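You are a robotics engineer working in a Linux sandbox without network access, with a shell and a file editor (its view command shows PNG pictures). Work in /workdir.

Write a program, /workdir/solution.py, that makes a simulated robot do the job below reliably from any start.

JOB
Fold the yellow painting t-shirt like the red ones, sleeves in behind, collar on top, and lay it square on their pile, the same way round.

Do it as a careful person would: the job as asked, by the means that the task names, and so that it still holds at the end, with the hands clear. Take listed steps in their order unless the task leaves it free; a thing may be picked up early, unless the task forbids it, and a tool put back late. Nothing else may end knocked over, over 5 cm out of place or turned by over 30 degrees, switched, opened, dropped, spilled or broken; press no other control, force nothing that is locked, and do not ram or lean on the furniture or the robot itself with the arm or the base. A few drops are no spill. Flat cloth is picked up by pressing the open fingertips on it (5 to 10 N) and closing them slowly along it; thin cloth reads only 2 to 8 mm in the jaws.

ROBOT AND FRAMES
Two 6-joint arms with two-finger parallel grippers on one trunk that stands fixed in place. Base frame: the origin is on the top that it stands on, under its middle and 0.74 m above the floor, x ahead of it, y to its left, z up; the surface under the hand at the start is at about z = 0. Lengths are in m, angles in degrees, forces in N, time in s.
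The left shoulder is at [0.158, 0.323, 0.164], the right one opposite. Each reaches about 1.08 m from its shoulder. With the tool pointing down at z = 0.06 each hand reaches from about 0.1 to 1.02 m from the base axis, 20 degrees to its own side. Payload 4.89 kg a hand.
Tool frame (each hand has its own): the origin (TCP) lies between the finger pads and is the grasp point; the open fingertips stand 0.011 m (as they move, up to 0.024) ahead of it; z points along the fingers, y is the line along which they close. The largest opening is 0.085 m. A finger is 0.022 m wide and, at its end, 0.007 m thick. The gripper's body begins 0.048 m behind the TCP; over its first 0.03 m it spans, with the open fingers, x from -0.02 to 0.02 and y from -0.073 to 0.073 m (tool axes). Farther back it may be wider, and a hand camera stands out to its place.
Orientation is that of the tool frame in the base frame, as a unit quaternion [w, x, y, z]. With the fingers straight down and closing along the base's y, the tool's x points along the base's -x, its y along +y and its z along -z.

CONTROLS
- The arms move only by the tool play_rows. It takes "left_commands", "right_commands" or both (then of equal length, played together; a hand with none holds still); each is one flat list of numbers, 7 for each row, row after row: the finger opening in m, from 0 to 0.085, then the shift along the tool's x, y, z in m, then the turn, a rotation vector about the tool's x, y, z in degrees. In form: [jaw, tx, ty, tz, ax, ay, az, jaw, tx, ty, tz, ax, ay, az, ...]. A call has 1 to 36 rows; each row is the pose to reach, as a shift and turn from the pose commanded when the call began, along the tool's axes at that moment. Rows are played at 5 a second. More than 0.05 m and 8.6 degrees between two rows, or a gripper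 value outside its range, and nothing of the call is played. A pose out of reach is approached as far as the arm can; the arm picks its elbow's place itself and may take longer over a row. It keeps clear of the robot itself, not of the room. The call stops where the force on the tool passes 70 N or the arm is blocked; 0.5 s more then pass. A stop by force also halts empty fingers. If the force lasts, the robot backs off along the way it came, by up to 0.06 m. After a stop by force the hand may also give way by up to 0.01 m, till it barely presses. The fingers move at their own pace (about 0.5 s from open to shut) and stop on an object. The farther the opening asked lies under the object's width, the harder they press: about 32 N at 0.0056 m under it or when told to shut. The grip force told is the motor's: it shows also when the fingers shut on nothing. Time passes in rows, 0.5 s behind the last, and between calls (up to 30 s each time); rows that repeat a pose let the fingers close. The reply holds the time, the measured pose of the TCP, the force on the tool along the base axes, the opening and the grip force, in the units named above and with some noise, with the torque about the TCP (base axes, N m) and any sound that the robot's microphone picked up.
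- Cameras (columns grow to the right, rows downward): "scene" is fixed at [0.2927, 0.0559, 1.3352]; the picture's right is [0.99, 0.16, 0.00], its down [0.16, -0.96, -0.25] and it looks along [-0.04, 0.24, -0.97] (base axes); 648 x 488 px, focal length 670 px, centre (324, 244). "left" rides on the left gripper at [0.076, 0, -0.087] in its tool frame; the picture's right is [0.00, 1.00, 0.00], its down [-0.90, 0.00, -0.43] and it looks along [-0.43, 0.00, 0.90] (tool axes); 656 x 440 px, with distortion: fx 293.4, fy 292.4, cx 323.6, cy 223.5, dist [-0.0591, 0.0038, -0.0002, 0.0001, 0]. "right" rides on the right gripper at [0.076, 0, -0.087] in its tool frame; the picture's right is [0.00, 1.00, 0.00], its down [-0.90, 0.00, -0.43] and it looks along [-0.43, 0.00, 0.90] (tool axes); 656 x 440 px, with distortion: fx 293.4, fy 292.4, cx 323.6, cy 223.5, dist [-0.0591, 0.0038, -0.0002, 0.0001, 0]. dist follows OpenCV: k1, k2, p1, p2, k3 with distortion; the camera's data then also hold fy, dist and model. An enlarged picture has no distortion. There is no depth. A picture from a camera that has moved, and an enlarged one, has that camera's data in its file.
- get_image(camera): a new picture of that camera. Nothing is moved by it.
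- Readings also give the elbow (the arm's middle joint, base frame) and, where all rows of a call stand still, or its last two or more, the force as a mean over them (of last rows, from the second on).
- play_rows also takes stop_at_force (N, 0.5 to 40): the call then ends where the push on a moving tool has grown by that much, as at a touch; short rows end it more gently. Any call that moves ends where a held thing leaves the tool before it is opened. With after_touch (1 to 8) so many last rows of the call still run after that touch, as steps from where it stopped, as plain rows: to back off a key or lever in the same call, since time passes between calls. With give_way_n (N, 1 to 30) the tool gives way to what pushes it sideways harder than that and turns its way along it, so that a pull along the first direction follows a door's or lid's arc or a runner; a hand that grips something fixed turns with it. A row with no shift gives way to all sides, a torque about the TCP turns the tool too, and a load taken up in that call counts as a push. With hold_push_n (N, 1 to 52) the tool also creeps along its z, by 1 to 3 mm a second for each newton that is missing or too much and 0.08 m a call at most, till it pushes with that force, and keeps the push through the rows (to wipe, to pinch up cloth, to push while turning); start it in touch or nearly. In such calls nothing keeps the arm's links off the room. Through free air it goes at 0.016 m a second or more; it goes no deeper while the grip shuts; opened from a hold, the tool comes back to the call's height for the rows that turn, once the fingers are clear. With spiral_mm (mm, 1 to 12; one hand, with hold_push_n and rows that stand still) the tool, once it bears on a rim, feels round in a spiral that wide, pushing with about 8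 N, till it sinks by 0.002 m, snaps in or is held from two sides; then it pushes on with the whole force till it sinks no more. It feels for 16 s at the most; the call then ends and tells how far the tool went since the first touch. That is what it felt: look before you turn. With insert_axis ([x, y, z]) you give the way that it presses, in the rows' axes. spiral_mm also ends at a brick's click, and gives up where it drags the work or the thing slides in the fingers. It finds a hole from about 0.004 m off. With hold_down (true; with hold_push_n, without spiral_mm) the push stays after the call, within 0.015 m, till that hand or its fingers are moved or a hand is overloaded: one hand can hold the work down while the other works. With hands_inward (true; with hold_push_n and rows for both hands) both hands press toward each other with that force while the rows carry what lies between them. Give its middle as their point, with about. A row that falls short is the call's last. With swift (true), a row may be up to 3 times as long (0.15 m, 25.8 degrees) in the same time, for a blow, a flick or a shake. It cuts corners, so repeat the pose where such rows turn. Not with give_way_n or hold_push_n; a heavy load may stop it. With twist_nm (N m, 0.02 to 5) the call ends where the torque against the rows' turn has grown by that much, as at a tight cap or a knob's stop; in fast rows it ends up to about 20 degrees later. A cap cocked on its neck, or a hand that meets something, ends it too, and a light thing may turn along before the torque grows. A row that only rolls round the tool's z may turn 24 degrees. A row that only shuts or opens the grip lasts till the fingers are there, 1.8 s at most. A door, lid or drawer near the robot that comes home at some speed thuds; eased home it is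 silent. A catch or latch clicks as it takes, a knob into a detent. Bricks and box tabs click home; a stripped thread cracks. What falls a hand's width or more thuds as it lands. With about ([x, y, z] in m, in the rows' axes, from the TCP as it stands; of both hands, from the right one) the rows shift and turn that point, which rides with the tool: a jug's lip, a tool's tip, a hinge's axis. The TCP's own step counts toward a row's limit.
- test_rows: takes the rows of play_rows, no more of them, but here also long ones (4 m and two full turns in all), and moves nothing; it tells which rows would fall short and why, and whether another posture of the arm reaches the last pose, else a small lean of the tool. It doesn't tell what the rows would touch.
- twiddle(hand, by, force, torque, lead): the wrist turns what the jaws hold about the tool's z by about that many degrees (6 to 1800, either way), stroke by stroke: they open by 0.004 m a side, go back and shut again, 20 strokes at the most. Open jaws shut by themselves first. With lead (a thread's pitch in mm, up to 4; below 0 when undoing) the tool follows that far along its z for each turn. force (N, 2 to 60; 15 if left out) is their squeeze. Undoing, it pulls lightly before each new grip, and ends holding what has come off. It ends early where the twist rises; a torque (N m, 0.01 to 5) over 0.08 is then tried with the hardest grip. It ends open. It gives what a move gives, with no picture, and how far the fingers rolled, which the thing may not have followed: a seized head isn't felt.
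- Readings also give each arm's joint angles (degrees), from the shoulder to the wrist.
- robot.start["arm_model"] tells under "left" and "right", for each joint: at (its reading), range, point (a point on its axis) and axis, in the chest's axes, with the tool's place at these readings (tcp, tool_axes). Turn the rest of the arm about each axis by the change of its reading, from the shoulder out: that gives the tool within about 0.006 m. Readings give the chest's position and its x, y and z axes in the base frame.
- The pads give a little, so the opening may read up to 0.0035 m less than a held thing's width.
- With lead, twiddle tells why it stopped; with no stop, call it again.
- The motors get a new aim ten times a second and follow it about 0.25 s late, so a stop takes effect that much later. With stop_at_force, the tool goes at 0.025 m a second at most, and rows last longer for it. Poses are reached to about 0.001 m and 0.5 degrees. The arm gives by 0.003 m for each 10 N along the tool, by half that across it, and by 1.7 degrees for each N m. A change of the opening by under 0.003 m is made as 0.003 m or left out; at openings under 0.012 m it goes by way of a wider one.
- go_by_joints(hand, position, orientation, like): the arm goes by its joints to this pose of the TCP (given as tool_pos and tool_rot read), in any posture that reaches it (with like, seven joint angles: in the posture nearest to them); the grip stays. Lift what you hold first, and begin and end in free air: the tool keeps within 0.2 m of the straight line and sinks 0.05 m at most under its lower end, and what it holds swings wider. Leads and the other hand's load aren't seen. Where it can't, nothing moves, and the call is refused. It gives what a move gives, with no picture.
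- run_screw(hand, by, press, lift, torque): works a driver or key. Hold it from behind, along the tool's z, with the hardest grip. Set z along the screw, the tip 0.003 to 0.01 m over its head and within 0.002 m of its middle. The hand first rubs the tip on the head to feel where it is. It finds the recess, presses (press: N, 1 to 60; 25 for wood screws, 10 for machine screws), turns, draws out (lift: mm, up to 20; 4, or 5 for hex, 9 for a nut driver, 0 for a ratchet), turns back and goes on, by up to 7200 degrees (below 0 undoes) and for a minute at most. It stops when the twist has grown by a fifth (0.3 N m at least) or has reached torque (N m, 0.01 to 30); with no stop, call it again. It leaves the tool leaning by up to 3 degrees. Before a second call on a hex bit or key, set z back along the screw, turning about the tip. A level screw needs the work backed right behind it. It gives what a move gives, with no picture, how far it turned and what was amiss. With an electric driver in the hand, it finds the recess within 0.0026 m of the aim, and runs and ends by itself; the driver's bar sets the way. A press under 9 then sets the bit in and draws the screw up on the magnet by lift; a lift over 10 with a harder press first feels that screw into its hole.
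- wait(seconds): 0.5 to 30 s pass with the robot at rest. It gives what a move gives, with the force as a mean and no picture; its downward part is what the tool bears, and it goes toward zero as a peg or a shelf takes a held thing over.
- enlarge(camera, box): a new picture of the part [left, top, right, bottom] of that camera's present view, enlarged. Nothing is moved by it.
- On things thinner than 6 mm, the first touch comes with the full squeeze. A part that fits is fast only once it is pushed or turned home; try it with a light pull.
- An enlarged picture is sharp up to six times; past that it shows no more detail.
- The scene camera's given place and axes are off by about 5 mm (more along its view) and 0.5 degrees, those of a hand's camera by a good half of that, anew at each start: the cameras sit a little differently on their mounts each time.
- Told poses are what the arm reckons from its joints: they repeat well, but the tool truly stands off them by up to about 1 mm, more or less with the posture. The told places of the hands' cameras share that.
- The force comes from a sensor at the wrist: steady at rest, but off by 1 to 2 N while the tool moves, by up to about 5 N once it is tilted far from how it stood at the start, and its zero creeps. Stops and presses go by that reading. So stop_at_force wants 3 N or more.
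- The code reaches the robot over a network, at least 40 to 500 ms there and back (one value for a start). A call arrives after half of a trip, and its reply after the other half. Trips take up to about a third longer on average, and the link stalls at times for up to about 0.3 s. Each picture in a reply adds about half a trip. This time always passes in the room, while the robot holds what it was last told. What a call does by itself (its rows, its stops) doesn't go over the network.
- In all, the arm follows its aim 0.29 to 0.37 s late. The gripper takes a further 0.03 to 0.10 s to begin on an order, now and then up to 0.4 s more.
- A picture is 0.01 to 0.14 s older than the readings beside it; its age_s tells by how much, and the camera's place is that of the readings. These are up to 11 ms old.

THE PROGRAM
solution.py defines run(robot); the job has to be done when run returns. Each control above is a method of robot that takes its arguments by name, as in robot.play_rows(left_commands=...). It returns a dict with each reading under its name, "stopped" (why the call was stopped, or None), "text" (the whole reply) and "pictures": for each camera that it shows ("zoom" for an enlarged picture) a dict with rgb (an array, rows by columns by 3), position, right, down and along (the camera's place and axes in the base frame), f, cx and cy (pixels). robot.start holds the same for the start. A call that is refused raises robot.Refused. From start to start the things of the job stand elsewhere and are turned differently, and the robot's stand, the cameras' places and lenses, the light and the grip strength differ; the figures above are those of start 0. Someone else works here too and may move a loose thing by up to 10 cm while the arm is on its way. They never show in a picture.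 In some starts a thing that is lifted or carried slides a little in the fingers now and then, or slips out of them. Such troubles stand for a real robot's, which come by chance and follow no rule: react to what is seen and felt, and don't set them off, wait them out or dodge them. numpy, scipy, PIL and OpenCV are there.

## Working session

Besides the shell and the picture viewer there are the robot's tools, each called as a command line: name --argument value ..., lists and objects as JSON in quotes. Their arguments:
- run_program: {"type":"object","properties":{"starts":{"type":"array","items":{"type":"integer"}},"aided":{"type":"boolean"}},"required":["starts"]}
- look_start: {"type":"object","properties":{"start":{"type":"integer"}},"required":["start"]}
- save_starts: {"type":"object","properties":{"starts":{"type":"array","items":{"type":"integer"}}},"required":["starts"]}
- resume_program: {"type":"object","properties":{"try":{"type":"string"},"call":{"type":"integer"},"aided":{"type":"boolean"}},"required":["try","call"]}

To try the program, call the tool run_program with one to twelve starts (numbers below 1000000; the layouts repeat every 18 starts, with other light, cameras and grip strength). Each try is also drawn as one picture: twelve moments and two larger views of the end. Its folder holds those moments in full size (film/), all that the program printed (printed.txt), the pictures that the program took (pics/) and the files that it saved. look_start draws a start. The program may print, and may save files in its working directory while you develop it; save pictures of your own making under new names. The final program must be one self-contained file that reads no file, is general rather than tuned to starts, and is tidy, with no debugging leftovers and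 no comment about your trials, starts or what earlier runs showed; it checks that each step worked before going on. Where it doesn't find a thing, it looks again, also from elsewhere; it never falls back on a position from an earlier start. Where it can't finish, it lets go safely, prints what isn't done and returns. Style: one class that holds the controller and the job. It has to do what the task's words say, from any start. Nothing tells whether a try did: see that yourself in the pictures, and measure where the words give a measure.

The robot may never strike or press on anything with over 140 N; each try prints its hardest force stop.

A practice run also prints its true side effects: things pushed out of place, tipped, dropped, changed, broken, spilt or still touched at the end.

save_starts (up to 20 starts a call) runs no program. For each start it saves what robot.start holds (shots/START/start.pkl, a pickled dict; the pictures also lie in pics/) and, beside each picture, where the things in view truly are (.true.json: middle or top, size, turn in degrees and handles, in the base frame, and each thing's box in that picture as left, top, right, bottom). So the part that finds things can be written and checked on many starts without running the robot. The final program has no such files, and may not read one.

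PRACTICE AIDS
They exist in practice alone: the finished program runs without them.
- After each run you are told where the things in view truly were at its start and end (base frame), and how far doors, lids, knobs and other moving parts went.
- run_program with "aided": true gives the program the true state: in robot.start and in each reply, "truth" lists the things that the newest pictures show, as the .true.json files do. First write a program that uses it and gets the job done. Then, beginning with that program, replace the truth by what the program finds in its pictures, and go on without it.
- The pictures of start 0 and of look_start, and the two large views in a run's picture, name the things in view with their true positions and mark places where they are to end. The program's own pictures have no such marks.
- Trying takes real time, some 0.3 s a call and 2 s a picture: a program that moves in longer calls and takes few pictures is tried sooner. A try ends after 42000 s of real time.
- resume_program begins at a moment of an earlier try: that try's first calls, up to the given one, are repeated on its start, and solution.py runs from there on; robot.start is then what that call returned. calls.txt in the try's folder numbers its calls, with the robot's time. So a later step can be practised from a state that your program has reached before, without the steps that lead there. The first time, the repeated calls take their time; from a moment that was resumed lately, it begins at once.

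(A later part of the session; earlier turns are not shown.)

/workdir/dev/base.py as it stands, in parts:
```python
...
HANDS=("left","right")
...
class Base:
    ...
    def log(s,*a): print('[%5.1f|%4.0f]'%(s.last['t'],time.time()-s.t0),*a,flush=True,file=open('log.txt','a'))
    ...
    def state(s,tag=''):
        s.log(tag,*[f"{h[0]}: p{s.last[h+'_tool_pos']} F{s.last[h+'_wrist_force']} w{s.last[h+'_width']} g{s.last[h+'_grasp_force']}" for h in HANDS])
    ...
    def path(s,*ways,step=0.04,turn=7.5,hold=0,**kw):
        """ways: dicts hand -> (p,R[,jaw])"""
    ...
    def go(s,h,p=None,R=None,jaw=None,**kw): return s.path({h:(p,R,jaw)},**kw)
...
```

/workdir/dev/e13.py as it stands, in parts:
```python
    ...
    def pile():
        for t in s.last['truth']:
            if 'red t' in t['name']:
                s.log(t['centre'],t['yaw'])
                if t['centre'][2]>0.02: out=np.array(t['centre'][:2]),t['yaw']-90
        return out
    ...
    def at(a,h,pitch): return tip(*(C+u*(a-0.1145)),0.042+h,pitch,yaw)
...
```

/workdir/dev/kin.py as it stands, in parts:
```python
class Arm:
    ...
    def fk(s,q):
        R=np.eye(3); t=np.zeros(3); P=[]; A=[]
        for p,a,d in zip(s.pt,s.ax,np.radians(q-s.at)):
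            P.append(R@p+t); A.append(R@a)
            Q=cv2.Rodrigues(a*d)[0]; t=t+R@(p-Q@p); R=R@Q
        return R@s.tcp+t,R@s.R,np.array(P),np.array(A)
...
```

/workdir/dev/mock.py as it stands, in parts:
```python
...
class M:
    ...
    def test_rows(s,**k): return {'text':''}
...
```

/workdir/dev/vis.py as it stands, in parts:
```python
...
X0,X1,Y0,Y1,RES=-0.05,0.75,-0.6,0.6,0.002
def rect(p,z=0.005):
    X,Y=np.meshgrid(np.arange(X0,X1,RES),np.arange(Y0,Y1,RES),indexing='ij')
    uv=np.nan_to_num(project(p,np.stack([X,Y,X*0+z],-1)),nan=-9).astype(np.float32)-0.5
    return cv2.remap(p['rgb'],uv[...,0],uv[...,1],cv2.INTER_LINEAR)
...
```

View /tmp/m.png

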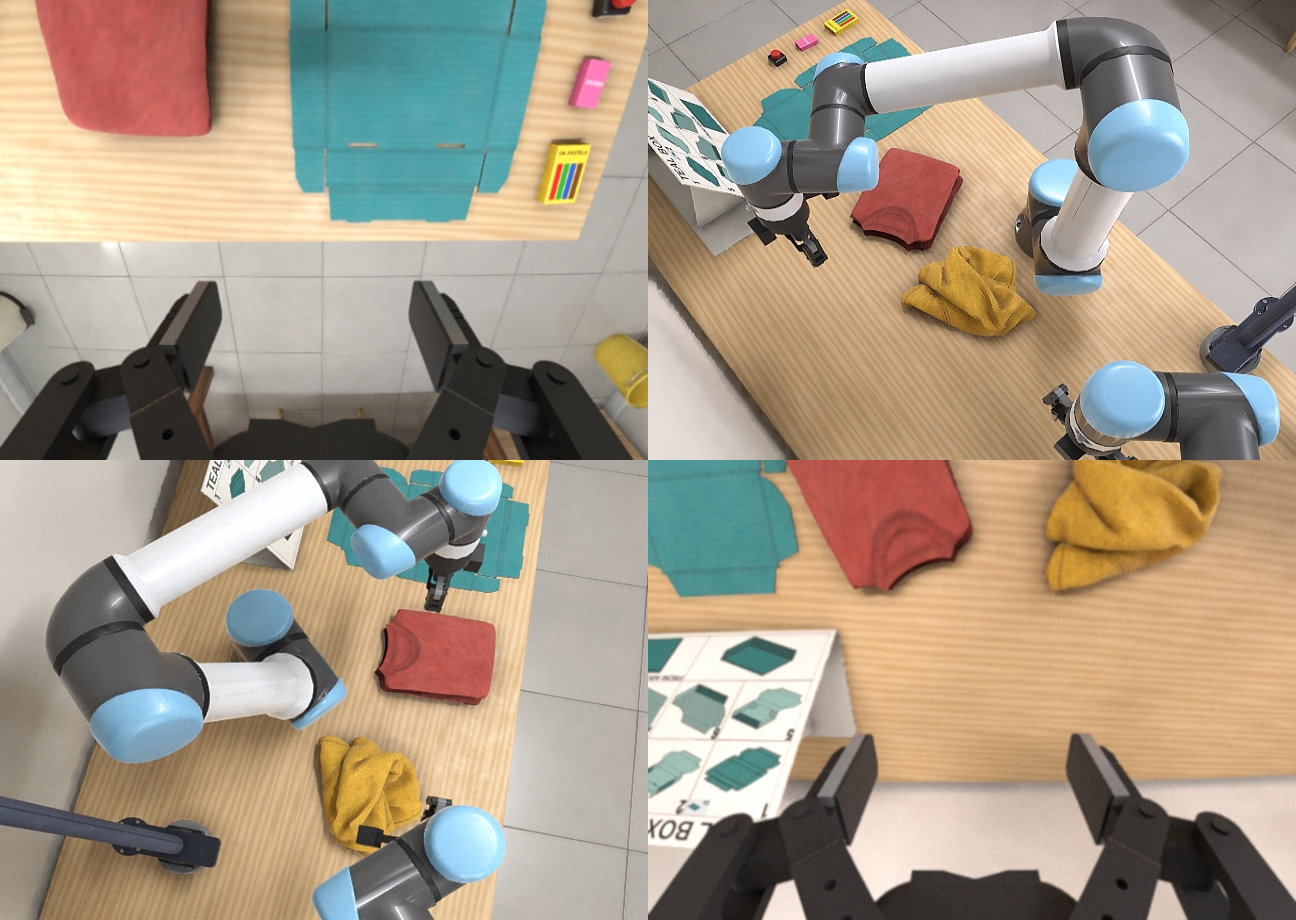

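```bash
cd /workdir; ls runs/017_start0/pics runs/014_start0/pics runs/013_start0/pics| tr '\n' ' '; cat runs/017_start0/log.txt | cut -c1-200 | head -30; grep -l "push" runs/*/solution.py; ls -d runs/*
```

```text
runs/013_start0/pics: 111_left.json 111_left.png 116_left.json 116_left.png  runs/014_start0/pics: 074_left.json 074_left.png 082_left.json 082_left.png 087_left.json 087_left.png 088_zoom.json 088_zoom.png 095_right.json 095_right.png 100_left.json 100_left.png 101_zoom.json 101_zoom.png  runs/017_start0/pics: 109_left.json 109_left.png 113_left.json 113_left.png 115_left.json 115_left.png 118_left.json 118_left.png 124_left.json 124_left.png 128_zoom.json 128_zoom.png 130_zoom.json 130_zoom.png 132_left.json 132_left.png 137_zoom.json 137_zoom.png 138_zoom.json 138_zoom.png 142_left.json 142_left.png 145_left.json 145_left.png 148_zoom.json 148_zoom.png [166.9|   0]  l: p[0.4702, -0.0005, 0.409] F[-0.8, -0.2, -0.4] w0.0853 g0.2 r: p[0.42, -0.4196, 0.1997] F[-0.1, 0.2, -0.4] w0.0304 g0.2
[166.9|   1] {'left': array([0.294, 0.076]), 'right': array([ 0.294, -0.068])} 0.07200000000000001
[172.9|   4] beside l: p[0.3246, 0.5712, 0.021] F[1.4, 0.6, 0.3] w0.0853 g0.1 r: p[0.4199, -0.4196, 0.1996] F[-0.3, 0.4, -0.4] w0.0304 g0.0
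[176.5|   9] pushed l: p[0.3084, 0.3854, 0.0256] F[2.7, 9.1, 14.0] w0.0879 g4.6 r: p[0.4198, -0.4196, 0.1996] F[-0.3, 0.5, -0.1] w0.0304 g0.0
[177.9|  11] OFF left [ 0.002 -0.007 -0.077] stopped in row 3 (left hand): the held thing left the tool; the commanded pose is now the measured one
[177.9|  11] stopped: stopped in row 3 (left hand): the held thing left the tool; the commanded pose is now the 
[180.9|  13] [0.301, 0.279, 0.031] 86.0
[180.9|  13] [0.293, 0.295, 0.01] 86.0
[186.4|  26] press l: p[0.3032, 0.0756, 0.0274] F[1.3, 1.2, 11.3] w0.0489 g2.3 r: p[0.3037, -0.0684, 0.0273] F[2.6, -1.2, 12.6] w0.0491 g4.1
[188.5|  61] shut l: p[0.3112, 0.0748, 0.0309] F[-4.0, -0.5, 12.4] w0.0073 g19.2 r: p[0.3098, -0.0673, 0.0311] F[-4.3, 0.1, 15.3] w0.0083 g23.9
[191.5| 104] hang l: p[0.4506, 0.1087, 0.3109] F[-0.7, -2.0, -1.3] w0.0068 g17.5 r: p[0.451, -0.0487, 0.3101] F[-1.1, 1.9, 0.0] w0.0068 g19.5
[191.5| 106] own [[0.453, -0.02, 0.126], [0.455, 0.056, 0.132], [0.441, 0.042, 0.152], [0.453, 0.049, 0.169]] neck [0.419, 0.047, 0.077] open 0.09 top 0.314
[195.0| 152] over l: p[0.2097, 0.367, 0.2907] F[-0.5, -3.4, -0.9] w0.0068 g17.7 r: p[0.1985, 0.2041, 0.2893] F[-0.2, 4.0, 0.3] w0.0068 g19.0
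[195.0| 154] own [[0.209, 0.238, 0.113], [0.228, 0.317, 0.12], [0.218, 0.3, 0.142], [0.227, 0.304, 0.155]] neck [0.208, 0.303, 0.07] open 0.09 top 0.294
[199.8| 224] laid l: p[0.4214, 0.3541, 0.0658] F[-2.1, -3.8, -1.5] w0.0068 g17.7 r: p[0.4094, 0.1873, 0.0646] F[-1.2, 5.3, 1.1] w0.0068 g19.1
[207.7| 250] own [[0.242, 0.226, 0.049], [0.246, 0.314, 0.053], [0.25, 0.288, 0.057], [0.272, 0.298, 0.047]] neck [0.19, 0.299, 0.043] open 0.32 top 0.078
[207.7| 250] [0.301, 0.279, 0.031] 86.0
[207.7| 250] [0.293, 0.295, 0.01] 86.0
[215.7| 254] beside l: p[0.291, 0.139, 0.0242] F[-2.3, 0.7, -1.6] w0.0853 g0.1 r: p[0.4197, -0.4197, 0.2003] F[0.1, 0.7, -0.1] w0.0853 g0.0
[219.2| 281] pushed l: p[0.3047, 0.3264, 0.0275] F[-3.8, -8.0, 11.9] w0.0863 g1.7 r: p[0.4197, -0.4197, 0.2003] F[0.2, 0.6, 0.0] w0.0853 g0.0
[224.1| 293] own [[0.257, 0.381, 0.049], [0.264, 0.469, 0.053], [0.267, 0.442, 0.057], [0.289, 0.452, 0.047]] neck [0.207, 0.455, 0.043] open 0.32 top 0.078
[224.1| 293] [0.317, 0.431, 0.031] 84.0
[224.1| 293] [0.305, 0.423, 0.01] 86.0
runs/003_start0/solution.py
runs/004_start0/solution.py
runs/005_start0/solution.py
runs/006_start0/solution.py
runs/007_start0/solution.py
runs/008_start0/solution.py
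runs/009_start0/solution.py
runs/010_start0/solution.py
runs/011_start0/solution.py
runs/012_start0/solution.py
runs/013_start0/solution.py
runs/014_start0/solution.py
runs/015_start0/solution.py
runs/016_start0/solution.py
runs/017_start0/solution.py
runs/002_start1
runs/003_start0
runs/004_start0
runs/005_start0
runs/006_start0
runs/007_start0
runs/008_start0
runs/009_start0
runs/010_start0
runs/011_start0
runs/012_start0
runs/013_start0
runs/014_start0
runs/015_start0
runs/016_start0
runs/017_start0
```

```bash
cd /workdir; python3 -c "
import cv2,numpy as np
fs=['124_left','118_left','137_zoom','138_zoom','145_left','148_zoom']
ims=[cv2.resize(cv2.imread(f'runs/017_start0/pics/{f}.png'),(600,420)) for f in fs]
cv2.imwrite('/tmp/m.png',np.vstack([np.hstack(ims[:3]),np.hstack(ims[3:])]))"
```

```text
(no output)
```

View /tmp/m.png

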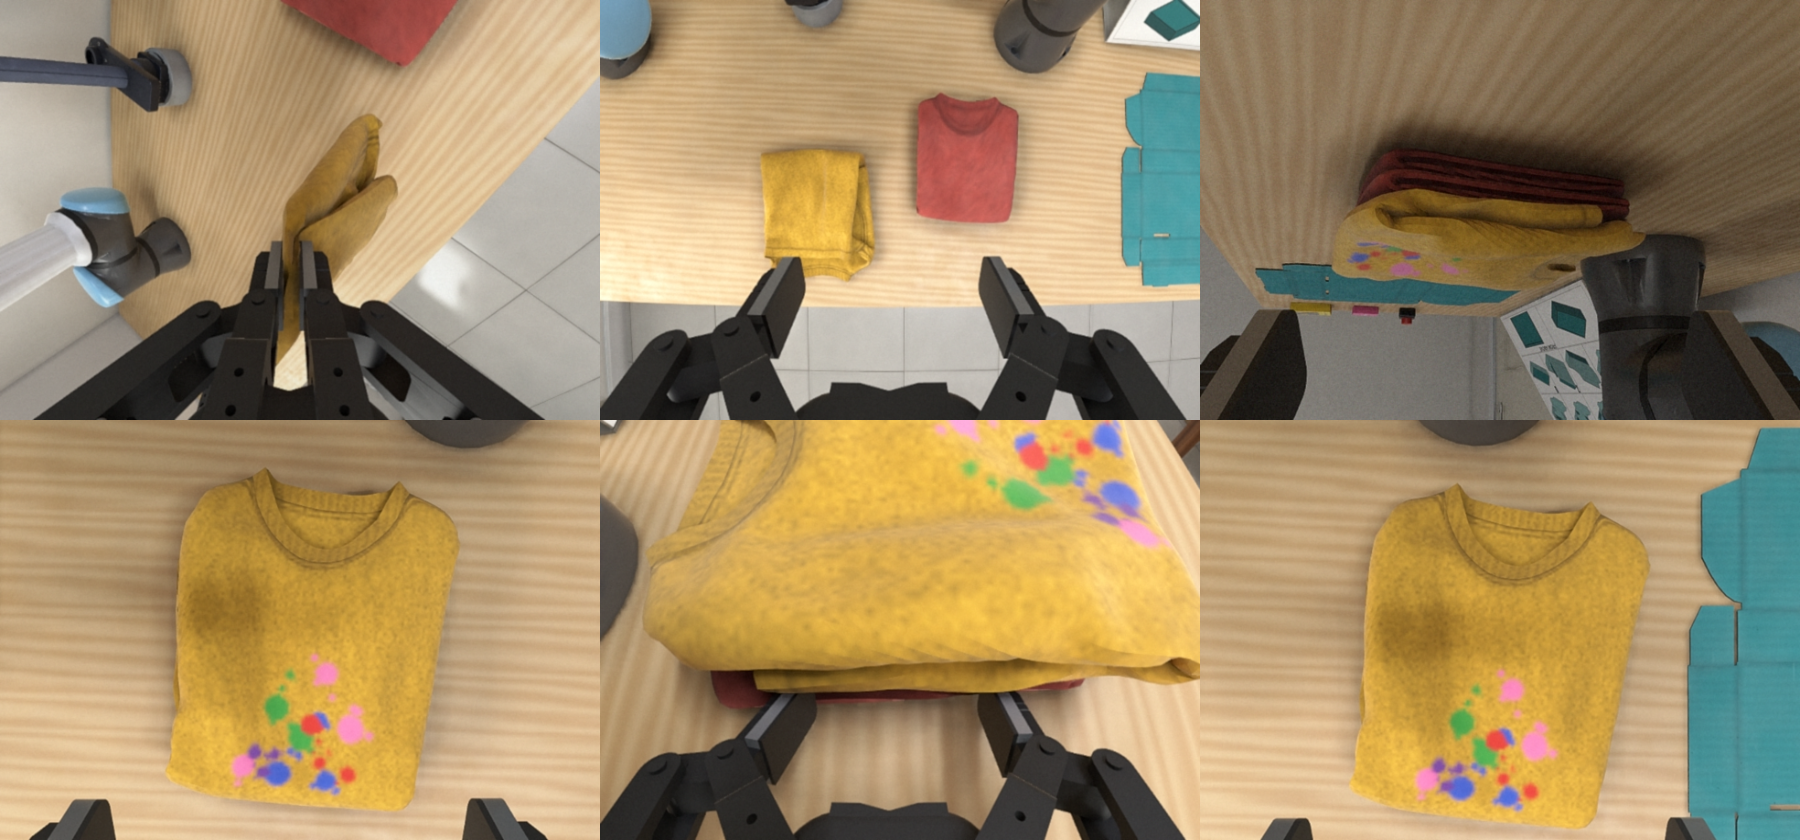

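```bash
mkdir -p /workdir/w && cd /workdir/w && cat > util.py <<'EOF'
import json,cv2,numpy as np,pickle
def load(path):
    p=json.load(open(path+'.json')); p={k:(np.array(v) if isinstance(v,list) else v) for k,v in p.items()}
    p['rgb']=cv2.imread(path+'.png')[:,:,::-1].copy(); return p
def start(i): return pickle.load(open(f'/workdir/shots/{i}/start.pkl','rb'))
def truth(i):
    out={}
    for c in ('scene','left','right'):
        for t in json.load(open(f'/workdir/shots/{i}/pics/000_{c}.true.json'))['things'] or []:
            if 'paint' in t['name']: out['shirt']=t
            if 'red t' in t['name']: out['top' if t['centre'][2]>0.02 else 'low']=t
    return out
EOF
cat ../runs/017_start0/pics/118_left.json; python3 - <<'EOF'
import sys; sys.path.insert(0,'/workdir/w')
from util import *
exec(open('/workdir/dev/vis.py').read())
p=load('/workdir/runs/017_start0/pics/118_left')
im=rect(p,0.034); f=cv2.GaussianBlur(im.astype(np.float32),(0,0),0.8)+4
m=(np.log(f[...,0]/f[...,1])>0.45).astype(np.uint8)
c=max(cv2.findContours(m,cv2.RETR_EXTERNAL,cv2.CHAIN_APPROX_NONE)[0],key=cv2.contourArea)
c=np.stack([X0+c[:,0,1]*RES,Y0+c[:,0,0]*RES],1)-[0.301,0.279]; a=np.radians(-4); L=c@np.array([[np.cos(a),np.sin(a)],[-np.sin(a),np.cos(a)]]).T
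print(np.round(L[::6]*1000).astype(int).tolist())
for i in range(18):
    t=truth(i); T,Lo=t['top'],t.get('low'); a=np.radians(T['yaw']-90); A=np.array([[np.cos(a),np.sin(a)],[-np.sin(a),np.cos(a)]])
    print(i,T['centre'],T['yaw'],Lo and (np.round(A@(np.array(Lo['centre'][:2])-T['centre'][:2]),3),Lo['yaw']),T['size'])
EOF
```

```text
{"position": [0.3982, 0.151, 0.499], "right": [-0.0036, 1.0, 0.0025], "down": [1.0, 0.0036, 0.0024], "along": [0.0024, 0.0025, -1.0], "f": 293.4, "cx": 323.6, "cy": 223.5, "fy": 292.4, "dist": [-0.0591, 0.0038, -0.0002, 0.0001, 0], "model": "radial", "age_s": 0.042}[[-99, -58], [-90, -69], [-86, -81], [-77, -93], [-65, -94], [-53, -91], [-41, -92], [-29, -91], [-17, -90], [-5, -90], [7, -89], [19, -90], [31, -87], [43, -86], [55, -85], [67, -85], [79, -84], [91, -85], [103, -80], [108, -68], [109, -56], [110, -43], [111, -31], [111, -19], [112, -7], [111, 5], [110, 17], [109, 29], [108, 41], [108, 53], [107, 65], [100, 76], [88, 79], [76, 80], [63, 82], [51, 83], [39, 82], [27, 83], [15, 82], [3, 83], [-9, 83], [-21, 84], [-33, 83], [-45, 82], [-57, 81], [-69, 82], [-81, 78], [-86, 65], [-91, 53], [-100, 40], [-95, 28], [-92, 17], [-90, 5], [-89, -7], [-90, -19], [-91, -31], [-94, -44], [-99, -56]]
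0 [0.31, 0.433, 0.031] 85.0 (array([-0.01 ,  0.001]), 83.0) [0.189, 0.229, 0.021]
1 [0.325, 0.494, 0.031] 61.0 (array([-0.006, -0.007]), 58.0) [0.189, 0.229, 0.021]
2 [0.321, 0.476, 0.031] 113.0 (array([-0.009, -0.004]), 111.0) [0.189, 0.229, 0.021]
3 [0.269, -0.588, 0.031] -88.0 (array([-0.01 , -0.004]), -91.0) [0.189, 0.229, 0.021]
4 [0.428, 0.465, 0.031] 93.0 (array([-0.011, -0.005]), 90.0) [0.189, 0.229, 0.021]
5 [0.292, 0.461, 0.031] 93.0 (array([-0.01 , -0.004]), 90.0) [0.189, 0.229, 0.021]
6 [0.297, 0.518, 0.031] 111.0 (array([-0.01 , -0.005]), 109.0) [0.189, 0.229, 0.021]
7 [0.255, -0.633, 0.031] -67.0 (array([-0.01 , -0.003]), -69.0) [0.189, 0.229, 0.021]
8 [0.392, 0.479, 0.031] 92.0 (array([-0.01 , -0.005]), 89.0) [0.189, 0.229, 0.021]
9 [0.336, 0.504, 0.031] 109.0 (array([-0.012, -0.007]), 106.0) [0.189, 0.229, 0.021]
10 [0.313, 0.511, 0.031] 66.0 (array([-0.007, -0.009]), 63.0) [0.189, 0.229, 0.021]
11 [0.239, -0.676, 0.031] -62.0 (array([-0.008, -0.002]), -64.0) [0.189, 0.229, 0.021]
12 [0.33, 0.444, 0.031] 74.0 (array([-0.008, -0.003]), 72.0) [0.189, 0.229, 0.021]
13 [0.294, 0.497, 0.031] 108.0 (array([-0.012, -0.008]), 106.0) [0.189, 0.229, 0.021]
14 [0.324, 0.462, 0.031] 117.0 (array([-0.009, -0.001]), 114.0) [0.189, 0.229, 0.021]
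15 [0.369, 0.607, 0.031] 123.0 (array([-0.007, -0.002]), 121.0) [0.189, 0.229, 0.021]
16 [0.387, 0.447, 0.031] 69.0 (array([-0.008, -0.007]), 67.0) [0.189, 0.229, 0.021]
17 [0.352, 0.467, 0.031] 93.0 (array([-0.012, -0.005]), 91.0) [0.189, 0.229, 0.021]
```

```bash
cd /workdir/w && cat > head.py <<'EOF'
"""Fold the yellow t-shirt like the red ones and lay it square on their pile.

The shirt is opened out by its corners, laid face down, folded in at the sides and up from the
hem. Both hands then lift it by that last fold and lay it on the pile, which brings the collar
out on top. A pile that the two hands cannot work over is slid closer first and back afterwards.

A hand's pose is [x, y, z, yaw, lean x, lean y, jaw]: the place of its shut fingertips, its turn
about the vertical, the way and angle by which its body leans from the upright, and its opening.
A step maps hands to poses, and a route is a list of steps. A frame is [x, y, angle] on the table.
"""
import itertools

import cv2
import numpy as np
from scipy.optimize import least_squares
from scipy.spatial import cKDTree
from scipy.spatial.transform import Rotation

LEFT, RIGHT = HANDS = (0, 1)
NAME = ("left", "right")
SIDE = (1, -1)
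X, Y = np.eye(2)

OPEN = 0.085
TIP = 0.024                                  # from the TCP to the shut fingertips
CAMERA = np.array([0.076, 0.0, -0.087])      # in the tool frame
DOWN = np.diag([-1.0, 1.0, -1.0])
ROW_SHIFT, ROW_TURN, CALL_ROWS = 0.049, 8.4, 36
BACK_WALL, FRONT_WALL = -0.222, 0.74         # as far as the links may go on the side of the wall
TRAVEL_HEIGHT, HOVER_HEIGHT = 0.13, 0.08

VIEW_ORIGIN, VIEW_CELLS, CELL = np.array([-0.06, -0.9]), (400, 900), 0.002

LENGTH, WIDTH, PILE_HEIGHT = 0.229, 0.189, 0.042     # of a folded shirt and of the pile


def mirrored(*edges):
    """Points along the given edges (from, to, count) and along their mirror images."""
    half = np.vstack([np.linspace(*edge) for edge in edges])
    return np.vstack([half, half * [1, -1]])


# The flat shirt without its sleeves, from the hem; a folded one, from its middle toward the fold.
FLAT_SHAPE = mirrored(((0, 0.01), (0, 0.14), 8), ((0.02, 0.1515), (0.21, 0.1515), 12),
                      ((0.378, 0.13), (0.415, 0.06), 7), ((0.419, 0.03), (0.415, 0.01), 2))
PILE_SHAPE = mirrored(((0.111, 0.005), (0.108, 0.065), 7), ((0.09, 0.083), (-0.07, 0.088), 12),
                      ((-0.086, 0.075), (-0.1, 0.048), 3), ((-0.095, 0.035), (-0.09, 0.005), 3))


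def unit(vector):
    return vector / np.linalg.norm(vector, axis=-1, keepdims=True)


def heading(angle):
    return np.array([np.cos(np.radians(angle)), np.sin(np.radians(angle))])


def bearing(vector):
    return np.degrees(np.arctan2(vector[1], vector[0]))


def nearest_turn(angle, to):
    return (angle - to + 180) % 360 - 180 + to


def axes(frame):
    return np.array([heading(frame[2]), heading(frame[2] + 90)])


def to_table(frame, points):
    return frame[:2] + np.asarray(points) @ axes(frame)


def to_frame(frame, points):
    return (points - frame[:2]) @ axes(frame).T


def pose(place, height, yaw, lean=(0, 0), jaw=0.0):
    return np.array([*place, height, yaw, *lean, jaw], float)


def shifted(start, by=(0, 0), rise=0.0, lean=(0, 0), jaw=None):
    return pose(start[:2] + by, start[2] + rise, start[3], start[4:6] + lean,
                start[6] if jaw is None else jaw)


def at_height(start, height):
    return shifted(start, rise=height - start[2])


def easy_yaw(hand, yaw):
    """The same turn, counted so that it lies within the range of this hand's last joint."""
    return nearest_turn(yaw, -35 * SIDE[hand])


def tool_frames(poses):
    """TCP positions and tool orientations for an array of poses."""
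    tilt = Rotation.from_rotvec(np.c_[-poses[:, 5], poses[:, 4], 0 * poses[:, 4]], degrees=True)
    turns = (tilt * Rotation.from_euler("z", poses[:, 3:4], degrees=True)).as_matrix() @ DOWN
    return poses[:, :3] - TIP * turns[:, :, 2], turns


def arm_sizes(model, chest):
    """The base point and the link lengths of an arm, from the robot's own description."""
    point, axis = np.array(model["point"]), unit(np.array(model["axis"]) + 1e-12)
    across = unit(point[1] - point[0])
    return dict(base=point[0] + chest, shoulder=(point[1] - point[0]) @ across,
                upper=np.linalg.norm(np.cross(point[3] - point[1], across)),
                fore=np.linalg.norm(np.cross(point[4] - point[3], across)),
                offset=(point[5] - point[0]) @ across, wrist=abs((point[6] - point[5]) @ axis[5]),
                hand=abs((model["tcp"] - point[5]) @ axis[6]))


def top_view(picture, height):
    """The picture as the level plane at that height would look from straight above."""
    cells = np.indices(VIEW_CELLS).transpose(1, 2, 0) * CELL + VIEW_ORIGIN
    rays = np.dstack([cells, np.full(VIEW_CELLS, height)]) - picture["position"]
    depth = np.maximum(rays @ picture["along"], 1e-3)
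    u, v = rays @ picture["right"] / depth, rays @ picture["down"] / depth
    radius2 = np.minimum(u * u + v * v, 4)
    dist = picture.get("dist")
    k1, k2 = (0, 0) if dist is None else dist[:2]
    scale = 1 + radius2 * (k1 + radius2 * k2)
    column = picture["cx"] - 0.5 + picture["f"] * u * scale
    row = picture["cy"] - 0.5 + picture.get("fy", picture["f"]) * v * scale
    maps = [np.clip(m, -9, 9999).astype(np.float32) for m in (column, row)]
    view = cv2.remap(np.ascontiguousarray(picture["rgb"]), *maps, cv2.INTER_LINEAR)
    return cv2.GaussianBlur(view.astype(np.float32), (0, 0), 0.8) + 4


def yellow(view):
    red, green, blue = view.transpose(2, 0, 1)
    return (np.log(green / blue) > 0.58) & (red > green) & (green > 25)


def red(view):
    return (np.log(view[..., 0] / view[..., 1]) > 0.45) & ~yellow(view) & (view[..., 0] > 25)


def area(outline):
    return cv2.contourArea(outline.astype(np.float32))


def middle(outline):
    moments = cv2.moments((1000 * outline).astype(np.float32))
    return np.array([moments["m10"], moments["m01"]]) / moments["m00"] / 1000


def outline_of(mask, least=0.006):
    """The outline of the largest patch on the table, or None if none has the least area."""
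    mask = cv2.morphologyEx(mask.astype(np.uint8), cv2.MORPH_CLOSE, np.ones((3, 3), np.uint8))
    contours = cv2.findContours(mask, cv2.RETR_EXTERNAL, cv2.CHAIN_APPROX_NONE)[0]
    outlines = [VIEW_ORIGIN + CELL * contour[:, 0, ::-1] for contour in contours]
    outlines = [o for o in outlines if area(o) > least and middle(o)[0] < 0.62]
    return max(outlines, key=area, default=None)


def inside(outline):
    """The cells of a top view that lie within the outline."""
    cells = np.round((outline - VIEW_ORIGIN) / CELL).astype(np.int32)[:, ::-1]
    return cv2.fillPoly(np.zeros(VIEW_CELLS, np.uint8), [cells], 1) > 0


def fit(shape, outline, frame):
    """The frame near the given one in which the shape lies best on the outline, and its gaps."""
    tree = cKDTree(outline)

    def gaps(trial):
        return tree.query(to_table(trial, shape))[0]

    for scale in (0.03, 0.006):
        frame = least_squares(gaps, frame, loss="cauchy", f_scale=scale, x_scale=[1, 1, 250]).x
    return frame, gaps(frame)


EOF
cat > motion.py <<'EOF'
class ShirtFolder:
    """The controller of the two arms and the job that they do."""

    def __init__(self, robot):
        self.robot = robot
        self.state = robot.start
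        self.arms = [arm_sizes(robot.start["arm_model"][name], robot.start["chest position"])
                     for name in NAME]
        self.at = np.array([self.measured(hand, easy_yaw(hand, 0), OPEN) for hand in HANDS])
        self.holding = set()
        self.walls = [BACK_WALL, FRONT_WALL]

    # The arms

    def read(self, hand, what):
        return np.array(self.state[f"{NAME[hand]}_{what}"], float)

    def measured(self, hand, yaw, jaw):
        """The pose that the hand reports, with its yaw counted near the given one."""
        turn = Rotation.from_quat(np.roll(self.read(hand, "tool_rot"), -1)).as_matrix()
        along = turn[:, 2]
        lean = -along[:2] * np.degrees(np.arccos(min(1, -along[2]))) / (np.hypot(*along[:2]) + 1e-9)
        leaned = tool_frames(pose((0, 0), 0, 0, lean)[None])[1][0]
        yaw = nearest_turn(-bearing(leaned.T @ turn[:, 0]), yaw)
        return np.array([*(self.read(hand, "tool_pos") + TIP * along), yaw, *lean, jaw])

    def links(self, hand, poses):
        """The arm at these poses: its parts as rows of balls (x, y, z, radius), how far back its
        elbow stands, and whether its joints reach."""
        arm = self.arms[hand]
        tcp, turns = tool_frames(poses)
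        along = turns[:, :, 2]
        wrist = tcp - arm["hand"] * along
        x, y = (wrist - arm["base"])[:, :2].T
        swing = np.arctan2(y, x) + SIDE[hand] * np.arcsin(np.minimum(1, arm["offset"] / np.hypot(x, y)))
        ahead = np.c_[np.cos(swing), np.sin(swing), 0 * swing]
        aside = np.c_[np.sin(swing), -np.cos(swing), 0 * swing]
        out, across = unit(np.cross(aside, along)), SIDE[hand] * aside
        bend = wrist - arm["wrist"] * out
        forward, up = ((bend - arm["base"]) * ahead).sum(1), (bend - arm["base"])[:, 2]
        span = np.hypot(forward, up)
        cosine = (arm["upper"] ** 2 + span ** 2 - arm["fore"] ** 2) / (2 * arm["upper"] * span)
        slope = (np.arctan2(up, forward) + np.arccos(np.clip(cosine, -1, 1)))[:, None]
        base = arm["base"] + 0 * wrist
        elbow = base + arm["upper"] * (np.cos(slope) * ahead + np.sin(slope) * [0, 0, 1])
        shoulder, cuff = arm["shoulder"] * across, bend - arm["offset"] * across
        camera = tcp + turns @ CAMERA

        def balls(*parts):
            rows = [np.linspace(np.c_[a, radius + 0 * x], np.c_[b, radius + 0 * x], count, axis=1)
                    for a, b, radius, count in parts]
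            return np.concatenate(rows, axis=1)

        roll = np.degrees(np.arctan2((np.cross(out, turns[:, :, 0]) * along).sum(1),
                                     -(out * turns[:, :, 0]).sum(1)))
        roll = nearest_turn(roll, poses[:, 3] - np.degrees(swing))
        return dict(
            root=balls((base * [1, 1, 0.3], base, 0.07, 3), (base + shoulder / 2, base + shoulder * 1.15, 0.06, 3),
                       (base + shoulder, elbow + shoulder, 0.05, 9)),
            arm=balls((elbow, elbow + shoulder, 0.06, 4), (elbow, cuff, 0.04, 9),
                      (cuff, bend, 0.045, 4), (bend, wrist, 0.045, 3)),
            hand=balls((wrist, tcp - 0.08 * along, 0.044, 5), (camera, camera, 0.025, 1)),
            fingers=balls((tcp - 0.04 * along, tcp, 0.02, 2)),
            rear=np.minimum(elbow[:, 0] - 0.053 * across[:, 0], elbow[:, 0] + 0.207 * across[:, 0])
            - 0.06 * np.abs(ahead[:, 0]),
            reaches=(np.hypot(x, y) > arm["offset"] + 0.03) & (span > 0.14)
            & (span < arm["upper"] + arm["fore"] - 0.012) & (np.abs(roll) < 170))

    @staticmethod
    def gap(first, second):
        """The least distance between two sets of balls, for each row."""
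        apart = np.linalg.norm(first[:, :, None, :3] - second[:, None, :, :3], axis=3)
        return (apart - first[:, :, None, 3] - second[:, None, :, 3]).min(axis=(1, 2))

    def room(self, rows, cloth=None):
        """The least room that the arms have in these rows: from each other, the trunk, the walls,
        the table and any hanging cloth. It is below zero where they cannot go."""
        bodies, least = [], []
        for hand in HANDS:
            links = self.links(hand, rows[:, hand])
            if not links["reaches"].all() or links["rear"].min() < self.walls[0]:
                return -1.0
            moving = np.concatenate([links["arm"], links["hand"]], axis=1)
            body = np.concatenate([links["root"], moving, links["fingers"]], axis=1)
            least += [np.hypot(moving[..., 0], moving[..., 1]) - moving[..., 3] - 0.05,
                      self.walls[1] + 0.02 - moving[..., 0] - moving[..., 3],
                      moving[..., 2] - moving[..., 3] + 0.02, self.gap(links["hand"], links["root"])]
            if cloth is not None:
                least.append(self.gap(np.concatenate([links["root"], links["arm"]], axis=1), cloth))
            bodies.append(body)
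        return min(part.min() for part in [*least, self.gap(*bodies)])

    def keep_off_wall(self, rows, ease):
        """The rows with each hand leaning forward by as much as keeps its elbow off the wall."""
        rows, index = rows.copy(), np.arange(len(rows))
        for hand in HANDS:
            extra = np.zeros(len(rows))
            for _ in range(20):
                leaning = rows[:, hand] + np.outer(extra, np.eye(7)[4])
                too_far = self.links(hand, leaning)["rear"] < self.walls[0] + 0.002
                if not too_far.any():
                    break
                extra += 2.5 * too_far
            rows[:, hand, 4] += (extra - ease * np.abs(index[:, None] - index)).max(axis=1)
        return rows

    @staticmethod
    def subdivide(start, rows, shift, turn):
        """Rows from start through the given ones, none farther than shift and turn from the last."""
        rows = np.array([start, *rows])
        tcp, turns = tool_frames(rows.reshape(-1, 7))
        tcp, turns = tcp.reshape(-1, 2, 3), turns.reshape(-1, 2, 3, 3)
        change = np.diff(rows, axis=0)
        angles = np.maximum(np.linalg.norm(change[..., 3:6], axis=2), np.degrees(np.arccos(np.clip(
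            (np.einsum("nhij,nhij->nh", turns[1:], turns[:-1]) - 1) / 2, -1, 1))))
        counts = np.maximum(np.linalg.norm(np.diff(tcp, axis=0), axis=2) / shift, angles / turn)
        result = []
        for first, last, count in zip(rows, rows[1:], np.ceil(counts.max(axis=1) + 1e-9).astype(int)):
            leg = np.linspace(first, last, count + 1)[1:]
            leg[..., 6] = last[:, 6]
            result.extend(leg)
        return np.array(result)

    def rows(self, route, shift=ROW_SHIFT, turn=ROW_TURN, start=None):
        """The poses of both hands along the route, row by row."""
        start = self.at if start is None else start
        corners = [start]
        for step in route:
            corners.append(np.array([step.get(hand, corners[-1][hand]) for hand in HANDS]))
        rows = self.subdivide(start, corners[1:], 0.95 * shift, 0.95 * turn)
        return self.subdivide(start, self.keep_off_wall(rows, turn / 2), shift, turn)

    def commands(self, rows):
        """The rows as the robot takes them, for the hands that have something to do."""
        busy = [hand for hand in HANDS if np.abs(rows[:, hand] - self.at[hand]).max() > 1e-6]
        commands = {}
        for hand in busy or HANDS:
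            tcp, turns = tool_frames(np.vstack([self.at[hand], rows[:, hand]]))
            turned = Rotation.from_matrix(turns[0].T @ turns[1:]).as_rotvec(degrees=True)
            table = np.c_[rows[:, hand, 6], (tcp[1:] - tcp[0]) @ turns[0], turned]
            commands[f"{NAME[hand]}_commands"] = table.ravel().tolist()
        return commands

    def feasible(self, route):
        """Whether the arms can follow the route from here, by the model and by the robot's word."""
        if self.room(self.rows(route, 0.07, 20)) < 0:
            return False
        rows = self.rows(route, 0.3, 60)
        rows = rows[np.unique(np.linspace(0, len(rows) - 1, CALL_ROWS).round().astype(int))]
        try:
            return "fall short" not in self.robot.test_rows(**self.commands(rows))["text"]
        except self.robot.Refused:
            return False

EOF
cat head.py motion.py > /tmp/s1.py; cat > t1.py <<'EOF'
import sys; sys.path.insert(0,'/workdir/w')
from util import *
exec(open('/tmp/s1.py').read())
class R: start=start(0)
s=ShirtFolder(R); print(s.arms, s.at)
# check against numeric IK
import runpy
G={}; exec(open('/workdir/dev/cap.py').read(),G)
rng=np.random.default_rng(0)
for k in range(8):
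    h=k%2; P=pose((rng.uniform(.2,.5),rng.uniform(-.2,.2)),rng.uniform(.05,.3),rng.uniform(-100,100),rng.uniform(-40,40,2))
    tcp,T=tool_frames(P[None]); q=G['solve'](NAME[h],tcp[0],T[0])
    L=s.links(h,P[None]); arm=G['ARM'][NAME[h]]
    R.start[NAME[h]+'_tool_pos']=tcp[0]; R.start[NAME[h]+'_tool_rot']=G['R2q'](T[0])
    print(np.round(arm.fk(q)[2][2]-L['arm'][0,0,:3],3),round(arm.rear(q),3),L['rear'].round(3),L['reaches'],np.round(q),np.abs(s.measured(h,0,0)-P).max().round(5))
EOF
python3 t1.py
```

```text
[{'base': array([0.06  , 0.4199, 0.1638]), 'shoulder': np.float64(0.13795698605000034), 'upper': np.float64(0.42501240293023584), 'fore': np.float64(0.39203513872391343), 'offset': np.float64(0.13392478720362672), 'wrist': np.float64(0.09997803592234186), 'hand': np.float64(0.24202713990455077)}, {'base': array([ 0.06  , -0.4201,  0.1638]), 'shoulder': np.float64(0.1379762660750029), 'upper': np.float64(0.4250626810904018), 'fore': np.float64(0.39189277786845383), 'offset': np.float64(0.13398855126250817), 'wrist': np.float64(0.09995929172079207), 'hand': np.float64(0.2420359697456471)}] [[ 0.45894805  0.63104795  0.2582001  -0.11459152 -0.11470592 -0.11447674
   0.085     ]
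 [ 0.3805      0.0759      0.3321      0.11459152 -0.         -0.
   0.085     ]]
[-0.003 -0.006  0.   ] 0.073 [0.073] [ True] [ 27.  25. 109. 125.  49. -73.] 0.0
[-0.003  0.006  0.   ] 0.005 [0.005] [ True] [ 25.  13. 107. 112.  43. -65.] 0.0
[-0.004 -0.005  0.   ] 0.116 [0.116] [ True] [ 39.  44.  41.  64.  70. -30.] 0.0
[-0.005  0.005  0.   ] -0.045 [-0.045] [ True] [ 42.  14. 113. 109.  90. 117.] 0.0
[-0.004 -0.006  0.   ] -0.05 [-0.05] [ True] [ 33.   8.  85.  87.  72. 128.] 0.0
[-0.003  0.006  0.   ] -0.033 [-0.033] [ True] [ 24.   7. 123. 135.  75. -20.] 0.0
[-0.003 -0.006  0.   ] -0.142 [-0.142] [ True] [ 29.  -7. 101.  81. 100.   2.] 0.0
[-0.005  0.005  0.   ] -0.121 [-0.121] [ True] [ 44.   1. 122. 132. 112. -36.] 0.0
```

```bash
cd /workdir/w && cat > t2.py <<'EOF'
import sys,time; sys.path.insert(0,'/workdir/w')
from util import *
exec(open('/tmp/s1.py').read())
class R: start=start(0)
s=ShirtFolder(R)
def P(pile,hand,facing,a,h,toe,pitch,half=0.07):
    side=SIDE[hand]*facing; d=pile[2]+side*toe
    return pose(to_table(pile,(a-LENGTH/2,side*half)),PILE_HEIGHT+h,easy_yaw(hand,d-90*side),pitch*heading(d))
def cloth(pile,a,h):
    pts=[[*to_table(pile,(a*u-LENGTH/2,w)),PILE_HEIGHT+0.015+u*h,0.02] for u in np.linspace(0,1,6) for w in(-0.085,-0.04,0,0.04,0.085)]
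    return np.array(pts)[None]
def best(pile,facing,a,h,pitches,toes=(25,0,50,-20,70)):
    out=[]
    for (g0,g1,p) in itertools.product(toes,toes,pitches):
        if g0+g1<10: continue
        rows=np.array([[P(pile,0,facing,a,h,g0,p),P(pile,1,facing,a,h,g1,p)]])
        out.append((round(s.room(rows,cloth(pile,a,h)),3),g0,g1,p))
    return out
if __name__=='__main__':
  for i in map(int,sys.argv[1:]):
    T=truth(i)['top']; pile=np.array([*T['centre'][:2],T['yaw']-90]); facing=1 if heading(pile[2])[0]>0 else -1
    s.walls=[BACK_WALL,9] if facing>0 else [-9,FRONT_WALL]
    for v in ((0,) if facing>0 else (0,-0.1,-0.2,-0.3)):
      for u in (0,0.08,0.16,0.24,0.32):
        p=np.array([*to_table(pile,(v,-u)),pile[2]])
        A=best(p,facing,0,0.22,(55,35)); B=best(p,facing,0.209,0.016,(70,55))
        f=lambda L:(sum(x[0]>0.04 for x in L),max(L),[x[0] for x in L if x[1:]in((25,25,55 if L is A else 70),)])
        if facing<0 and max(A)[0]<0 or abs(p[1])<0.2: continue
        print(i,v,u,np.round(p,2),f(A),f(B))
EOF
python3 t2.py 0 1 2 4 5 9 13 15 16 | sed 's/np.float64//g'
```

```text
0 0 0 [ 0.31  0.43 -5.  ] (np.int64(0), ((0.016), -20, 50, 55), [(-0.027)]) (np.int64(22), ((0.044), 50, 70, 70), [(0.044)])
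0 0 0.08 [ 0.3   0.35 -5.  ] (np.int64(0), ((0.018), -20, 70, 55), [(-0.045)]) (np.int64(17), ((0.044), 25, 70, 70), [(0.044)])
0 0 0.16 [ 0.3   0.27 -5.  ] (np.int64(2), ((0.049), -20, 70, 55), [(-0.022)]) (np.int64(23), ((0.05), 25, 70, 70), [(0.05)])
1 0 0 [  0.32   0.49 -29.  ] (np.int64(0), ((0.023), 25, 0, 55), [(-0.004)]) (np.int64(24), ((0.046), 70, 70, 55), [(0.046)])
1 0 0.08 [  0.29   0.42 -29.  ] (np.int64(0), ((-0.004), 0, 25, 55), [(-0.045)]) (np.int64(0), ((-0.004), 70, 70, 70), [(-0.004)])
1 0 0.16 [  0.25   0.35 -29.  ] (np.int64(0), ((-0.032), -20, 50, 55), [(-0.054)]) (np.int64(0), ((-0.008), 70, 70, 70), [(-0.008)])
1 0 0.24 [  0.21   0.28 -29.  ] (np.int64(0), ((-0.049), 50, 50, 55), [(-0.057)]) (np.int64(0), ((-0.008), 70, 70, 70), [(-0.008)])
1 0 0.32 [  0.17   0.21 -29.  ] (np.int64(0), ((-0.034), 0, 50, 55), [(-0.058)]) (np.int64(0), ((0.002), 70, 70, 70), [(0.002)])
2 0 0 [ 0.32  0.48 23.  ] (np.int64(0), ((0.035), -20, 70, 55), [-1.0]) (np.int64(7), ((0.058), 0, 70, 70), [-1.0])
2 0 0.08 [ 0.35  0.4  23.  ] (np.int64(4), ((0.065), -20, 70, 55), [-1.0]) (np.int64(8), ((0.065), 25, 70, 70), [-1.0])
2 0 0.16 [ 0.38  0.33 23.  ] (np.int64(10), ((0.092), -20, 70, 55), [(0.03)]) (np.int64(15), ((0.094), 0, 70, 55), [-1.0])
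2 0 0.24 [ 0.41  0.26 23.  ] (np.int64(17), ((0.111), 0, 70, 55), [(0.074)]) (np.int64(15), ((0.094), 25, 70, 55), [-1.0])
4 0 0 [0.43 0.46 3.  ] (np.int64(20), ((0.078), 25, 50, 55), [-1.0]) (np.int64(20), ((0.094), 70, 70, 55), [-1.0])
4 0 0.08 [0.43 0.39 3.  ] (np.int64(28), ((0.106), 0, 70, 55), [(0.097)]) (np.int64(20), ((0.094), 70, 70, 55), [-1.0])
4 0 0.16 [0.44 0.31 3.  ] (np.int64(31), ((0.121), 25, 70, 55), [(0.114)]) (np.int64(20), ((0.094), 70, 70, 55), [-1.0])
4 0 0.24 [0.44 0.23 3.  ] (np.int64(36), ((0.127), 25, 70, 55), [(0.117)]) (np.int64(24), ((0.094), 70, 70, 55), [-1.0])
5 0 0 [0.29 0.46 3.  ] (np.int64(0), ((0.0), -20, 50, 55), [(-0.043)]) (np.int64(0), ((0.03), 70, 70, 70), [-1.0])
5 0 0.08 [0.3  0.38 3.  ] (np.int64(0), ((0.004), -20, 70, 55), [(-0.05)]) (np.int64(0), ((0.03), 50, 70, 70), [(0.03)])
5 0 0.16 [0.3 0.3 3. ] (np.int64(0), ((0.038), -20, 70, 55), [(-0.036)]) (np.int64(0), ((0.038), 25, 70, 70), [(0.038)])
5 0 0.24 [0.3  0.22 3.  ] (np.int64(10), ((0.068), -20, 70, 55), [(0.0)]) (np.int64(27), ((0.084), -20, 70, 55), [(0.061)])
9 0 0 [ 0.34  0.5  19.  ] (np.int64(2), ((0.057), -20, 70, 55), [-1.0]) (np.int64(10), ((0.084), 0, 70, 55), [-1.0])
9 0 0.08 [ 0.36  0.43 19.  ] (np.int64(9), ((0.079), -20, 70, 55), [-1.0]) (np.int64(10), ((0.084), 0, 70, 55), [-1.0])
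9 0 0.16 [ 0.39  0.35 19.  ] (np.int64(16), ((0.092), -20, 70, 55), [(0.043)]) (np.int64(15), ((0.094), 25, 70, 55), [-1.0])
9 0 0.24 [ 0.41  0.28 19.  ] (np.int64(22), ((0.113), 0, 70, 55), [(0.075)]) (np.int64(20), ((0.094), 50, 70, 55), [-1.0])
9 0 0.32 [ 0.44  0.2  19.  ] (np.int64(31), ((0.127), 25, 70, 55), [(0.117)]) (np.int64(20), ((0.094), 70, 70, 55), [-1.0])
13 0 0 [ 0.29  0.5  18.  ] (np.int64(0), ((0.012), -20, 70, 55), [-1.0]) (np.int64(6), ((0.042), 25, 70, 70), [-1.0])
13 0 0.08 [ 0.32  0.42 18.  ] (np.int64(0), ((0.03), -20, 70, 55), [(-0.039)]) (np.int64(12), ((0.042), 25, 70, 70), [-1.0])
13 0 0.16 [ 0.34  0.34 18.  ] (np.int64(4), ((0.059), -20, 70, 55), [(-0.01)]) (np.int64(16), ((0.061), 25, 70, 55), [-1.0])
13 0 0.24 [ 0.37  0.27 18.  ] (np.int64(10), ((0.092), -20, 70, 55), [(0.026)]) (np.int64(20), ((0.094), 0, 70, 55), [-1.0])
15 0 0 [ 0.37  0.61 33.  ] (0, (-1.0, 70, 70, 55), [-1.0]) (0, (-1.0, 70, 70, 70), [-1.0])
15 0 0.08 [ 0.41  0.54 33.  ] (np.int64(5), ((0.096), 25, 70, 55), [-1.0]) (0, (-1.0, 70, 70, 70), [-1.0])
15 0 0.16 [ 0.46  0.47 33.  ] (np.int64(10), ((0.121), 25, 70, 55), [-1.0]) (0, (-1.0, 70, 70, 70), [-1.0])
15 0 0.24 [ 0.5   0.41 33.  ] (np.int64(10), ((0.127), 25, 70, 55), [-1.0]) (0, (-1.0, 70, 70, 70), [-1.0])
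15 0 0.32 [ 0.54  0.34 33.  ] (np.int64(15), ((0.134), 50, 70, 55), [-1.0]) (0, (-1.0, 70, 70, 70), [-1.0])
16 0 0 [  0.39   0.45 -21.  ] (np.int64(5), ((0.053), 0, 25, 55), [(0.044)]) (np.int64(23), ((0.094), 70, 70, 55), [(0.07)])
16 0 0.08 [  0.36   0.37 -21.  ] (np.int64(4), ((0.069), -20, 50, 55), [(0.025)]) (np.int64(29), ((0.093), 25, 70, 55), [(0.07)])
16 0 0.16 [  0.33   0.3  -21.  ] (np.int64(4), ((0.065), -20, 70, 55), [(0.003)]) (np.int64(38), ((0.092), 0, 70, 55), [(0.07)])
16 0 0.24 [  0.3    0.22 -21.  ] (np.int64(8), ((0.079), -20, 50, 55), [(0.023)]) (np.int64(38), ((0.092), 0, 70, 55), [(0.07)])
```

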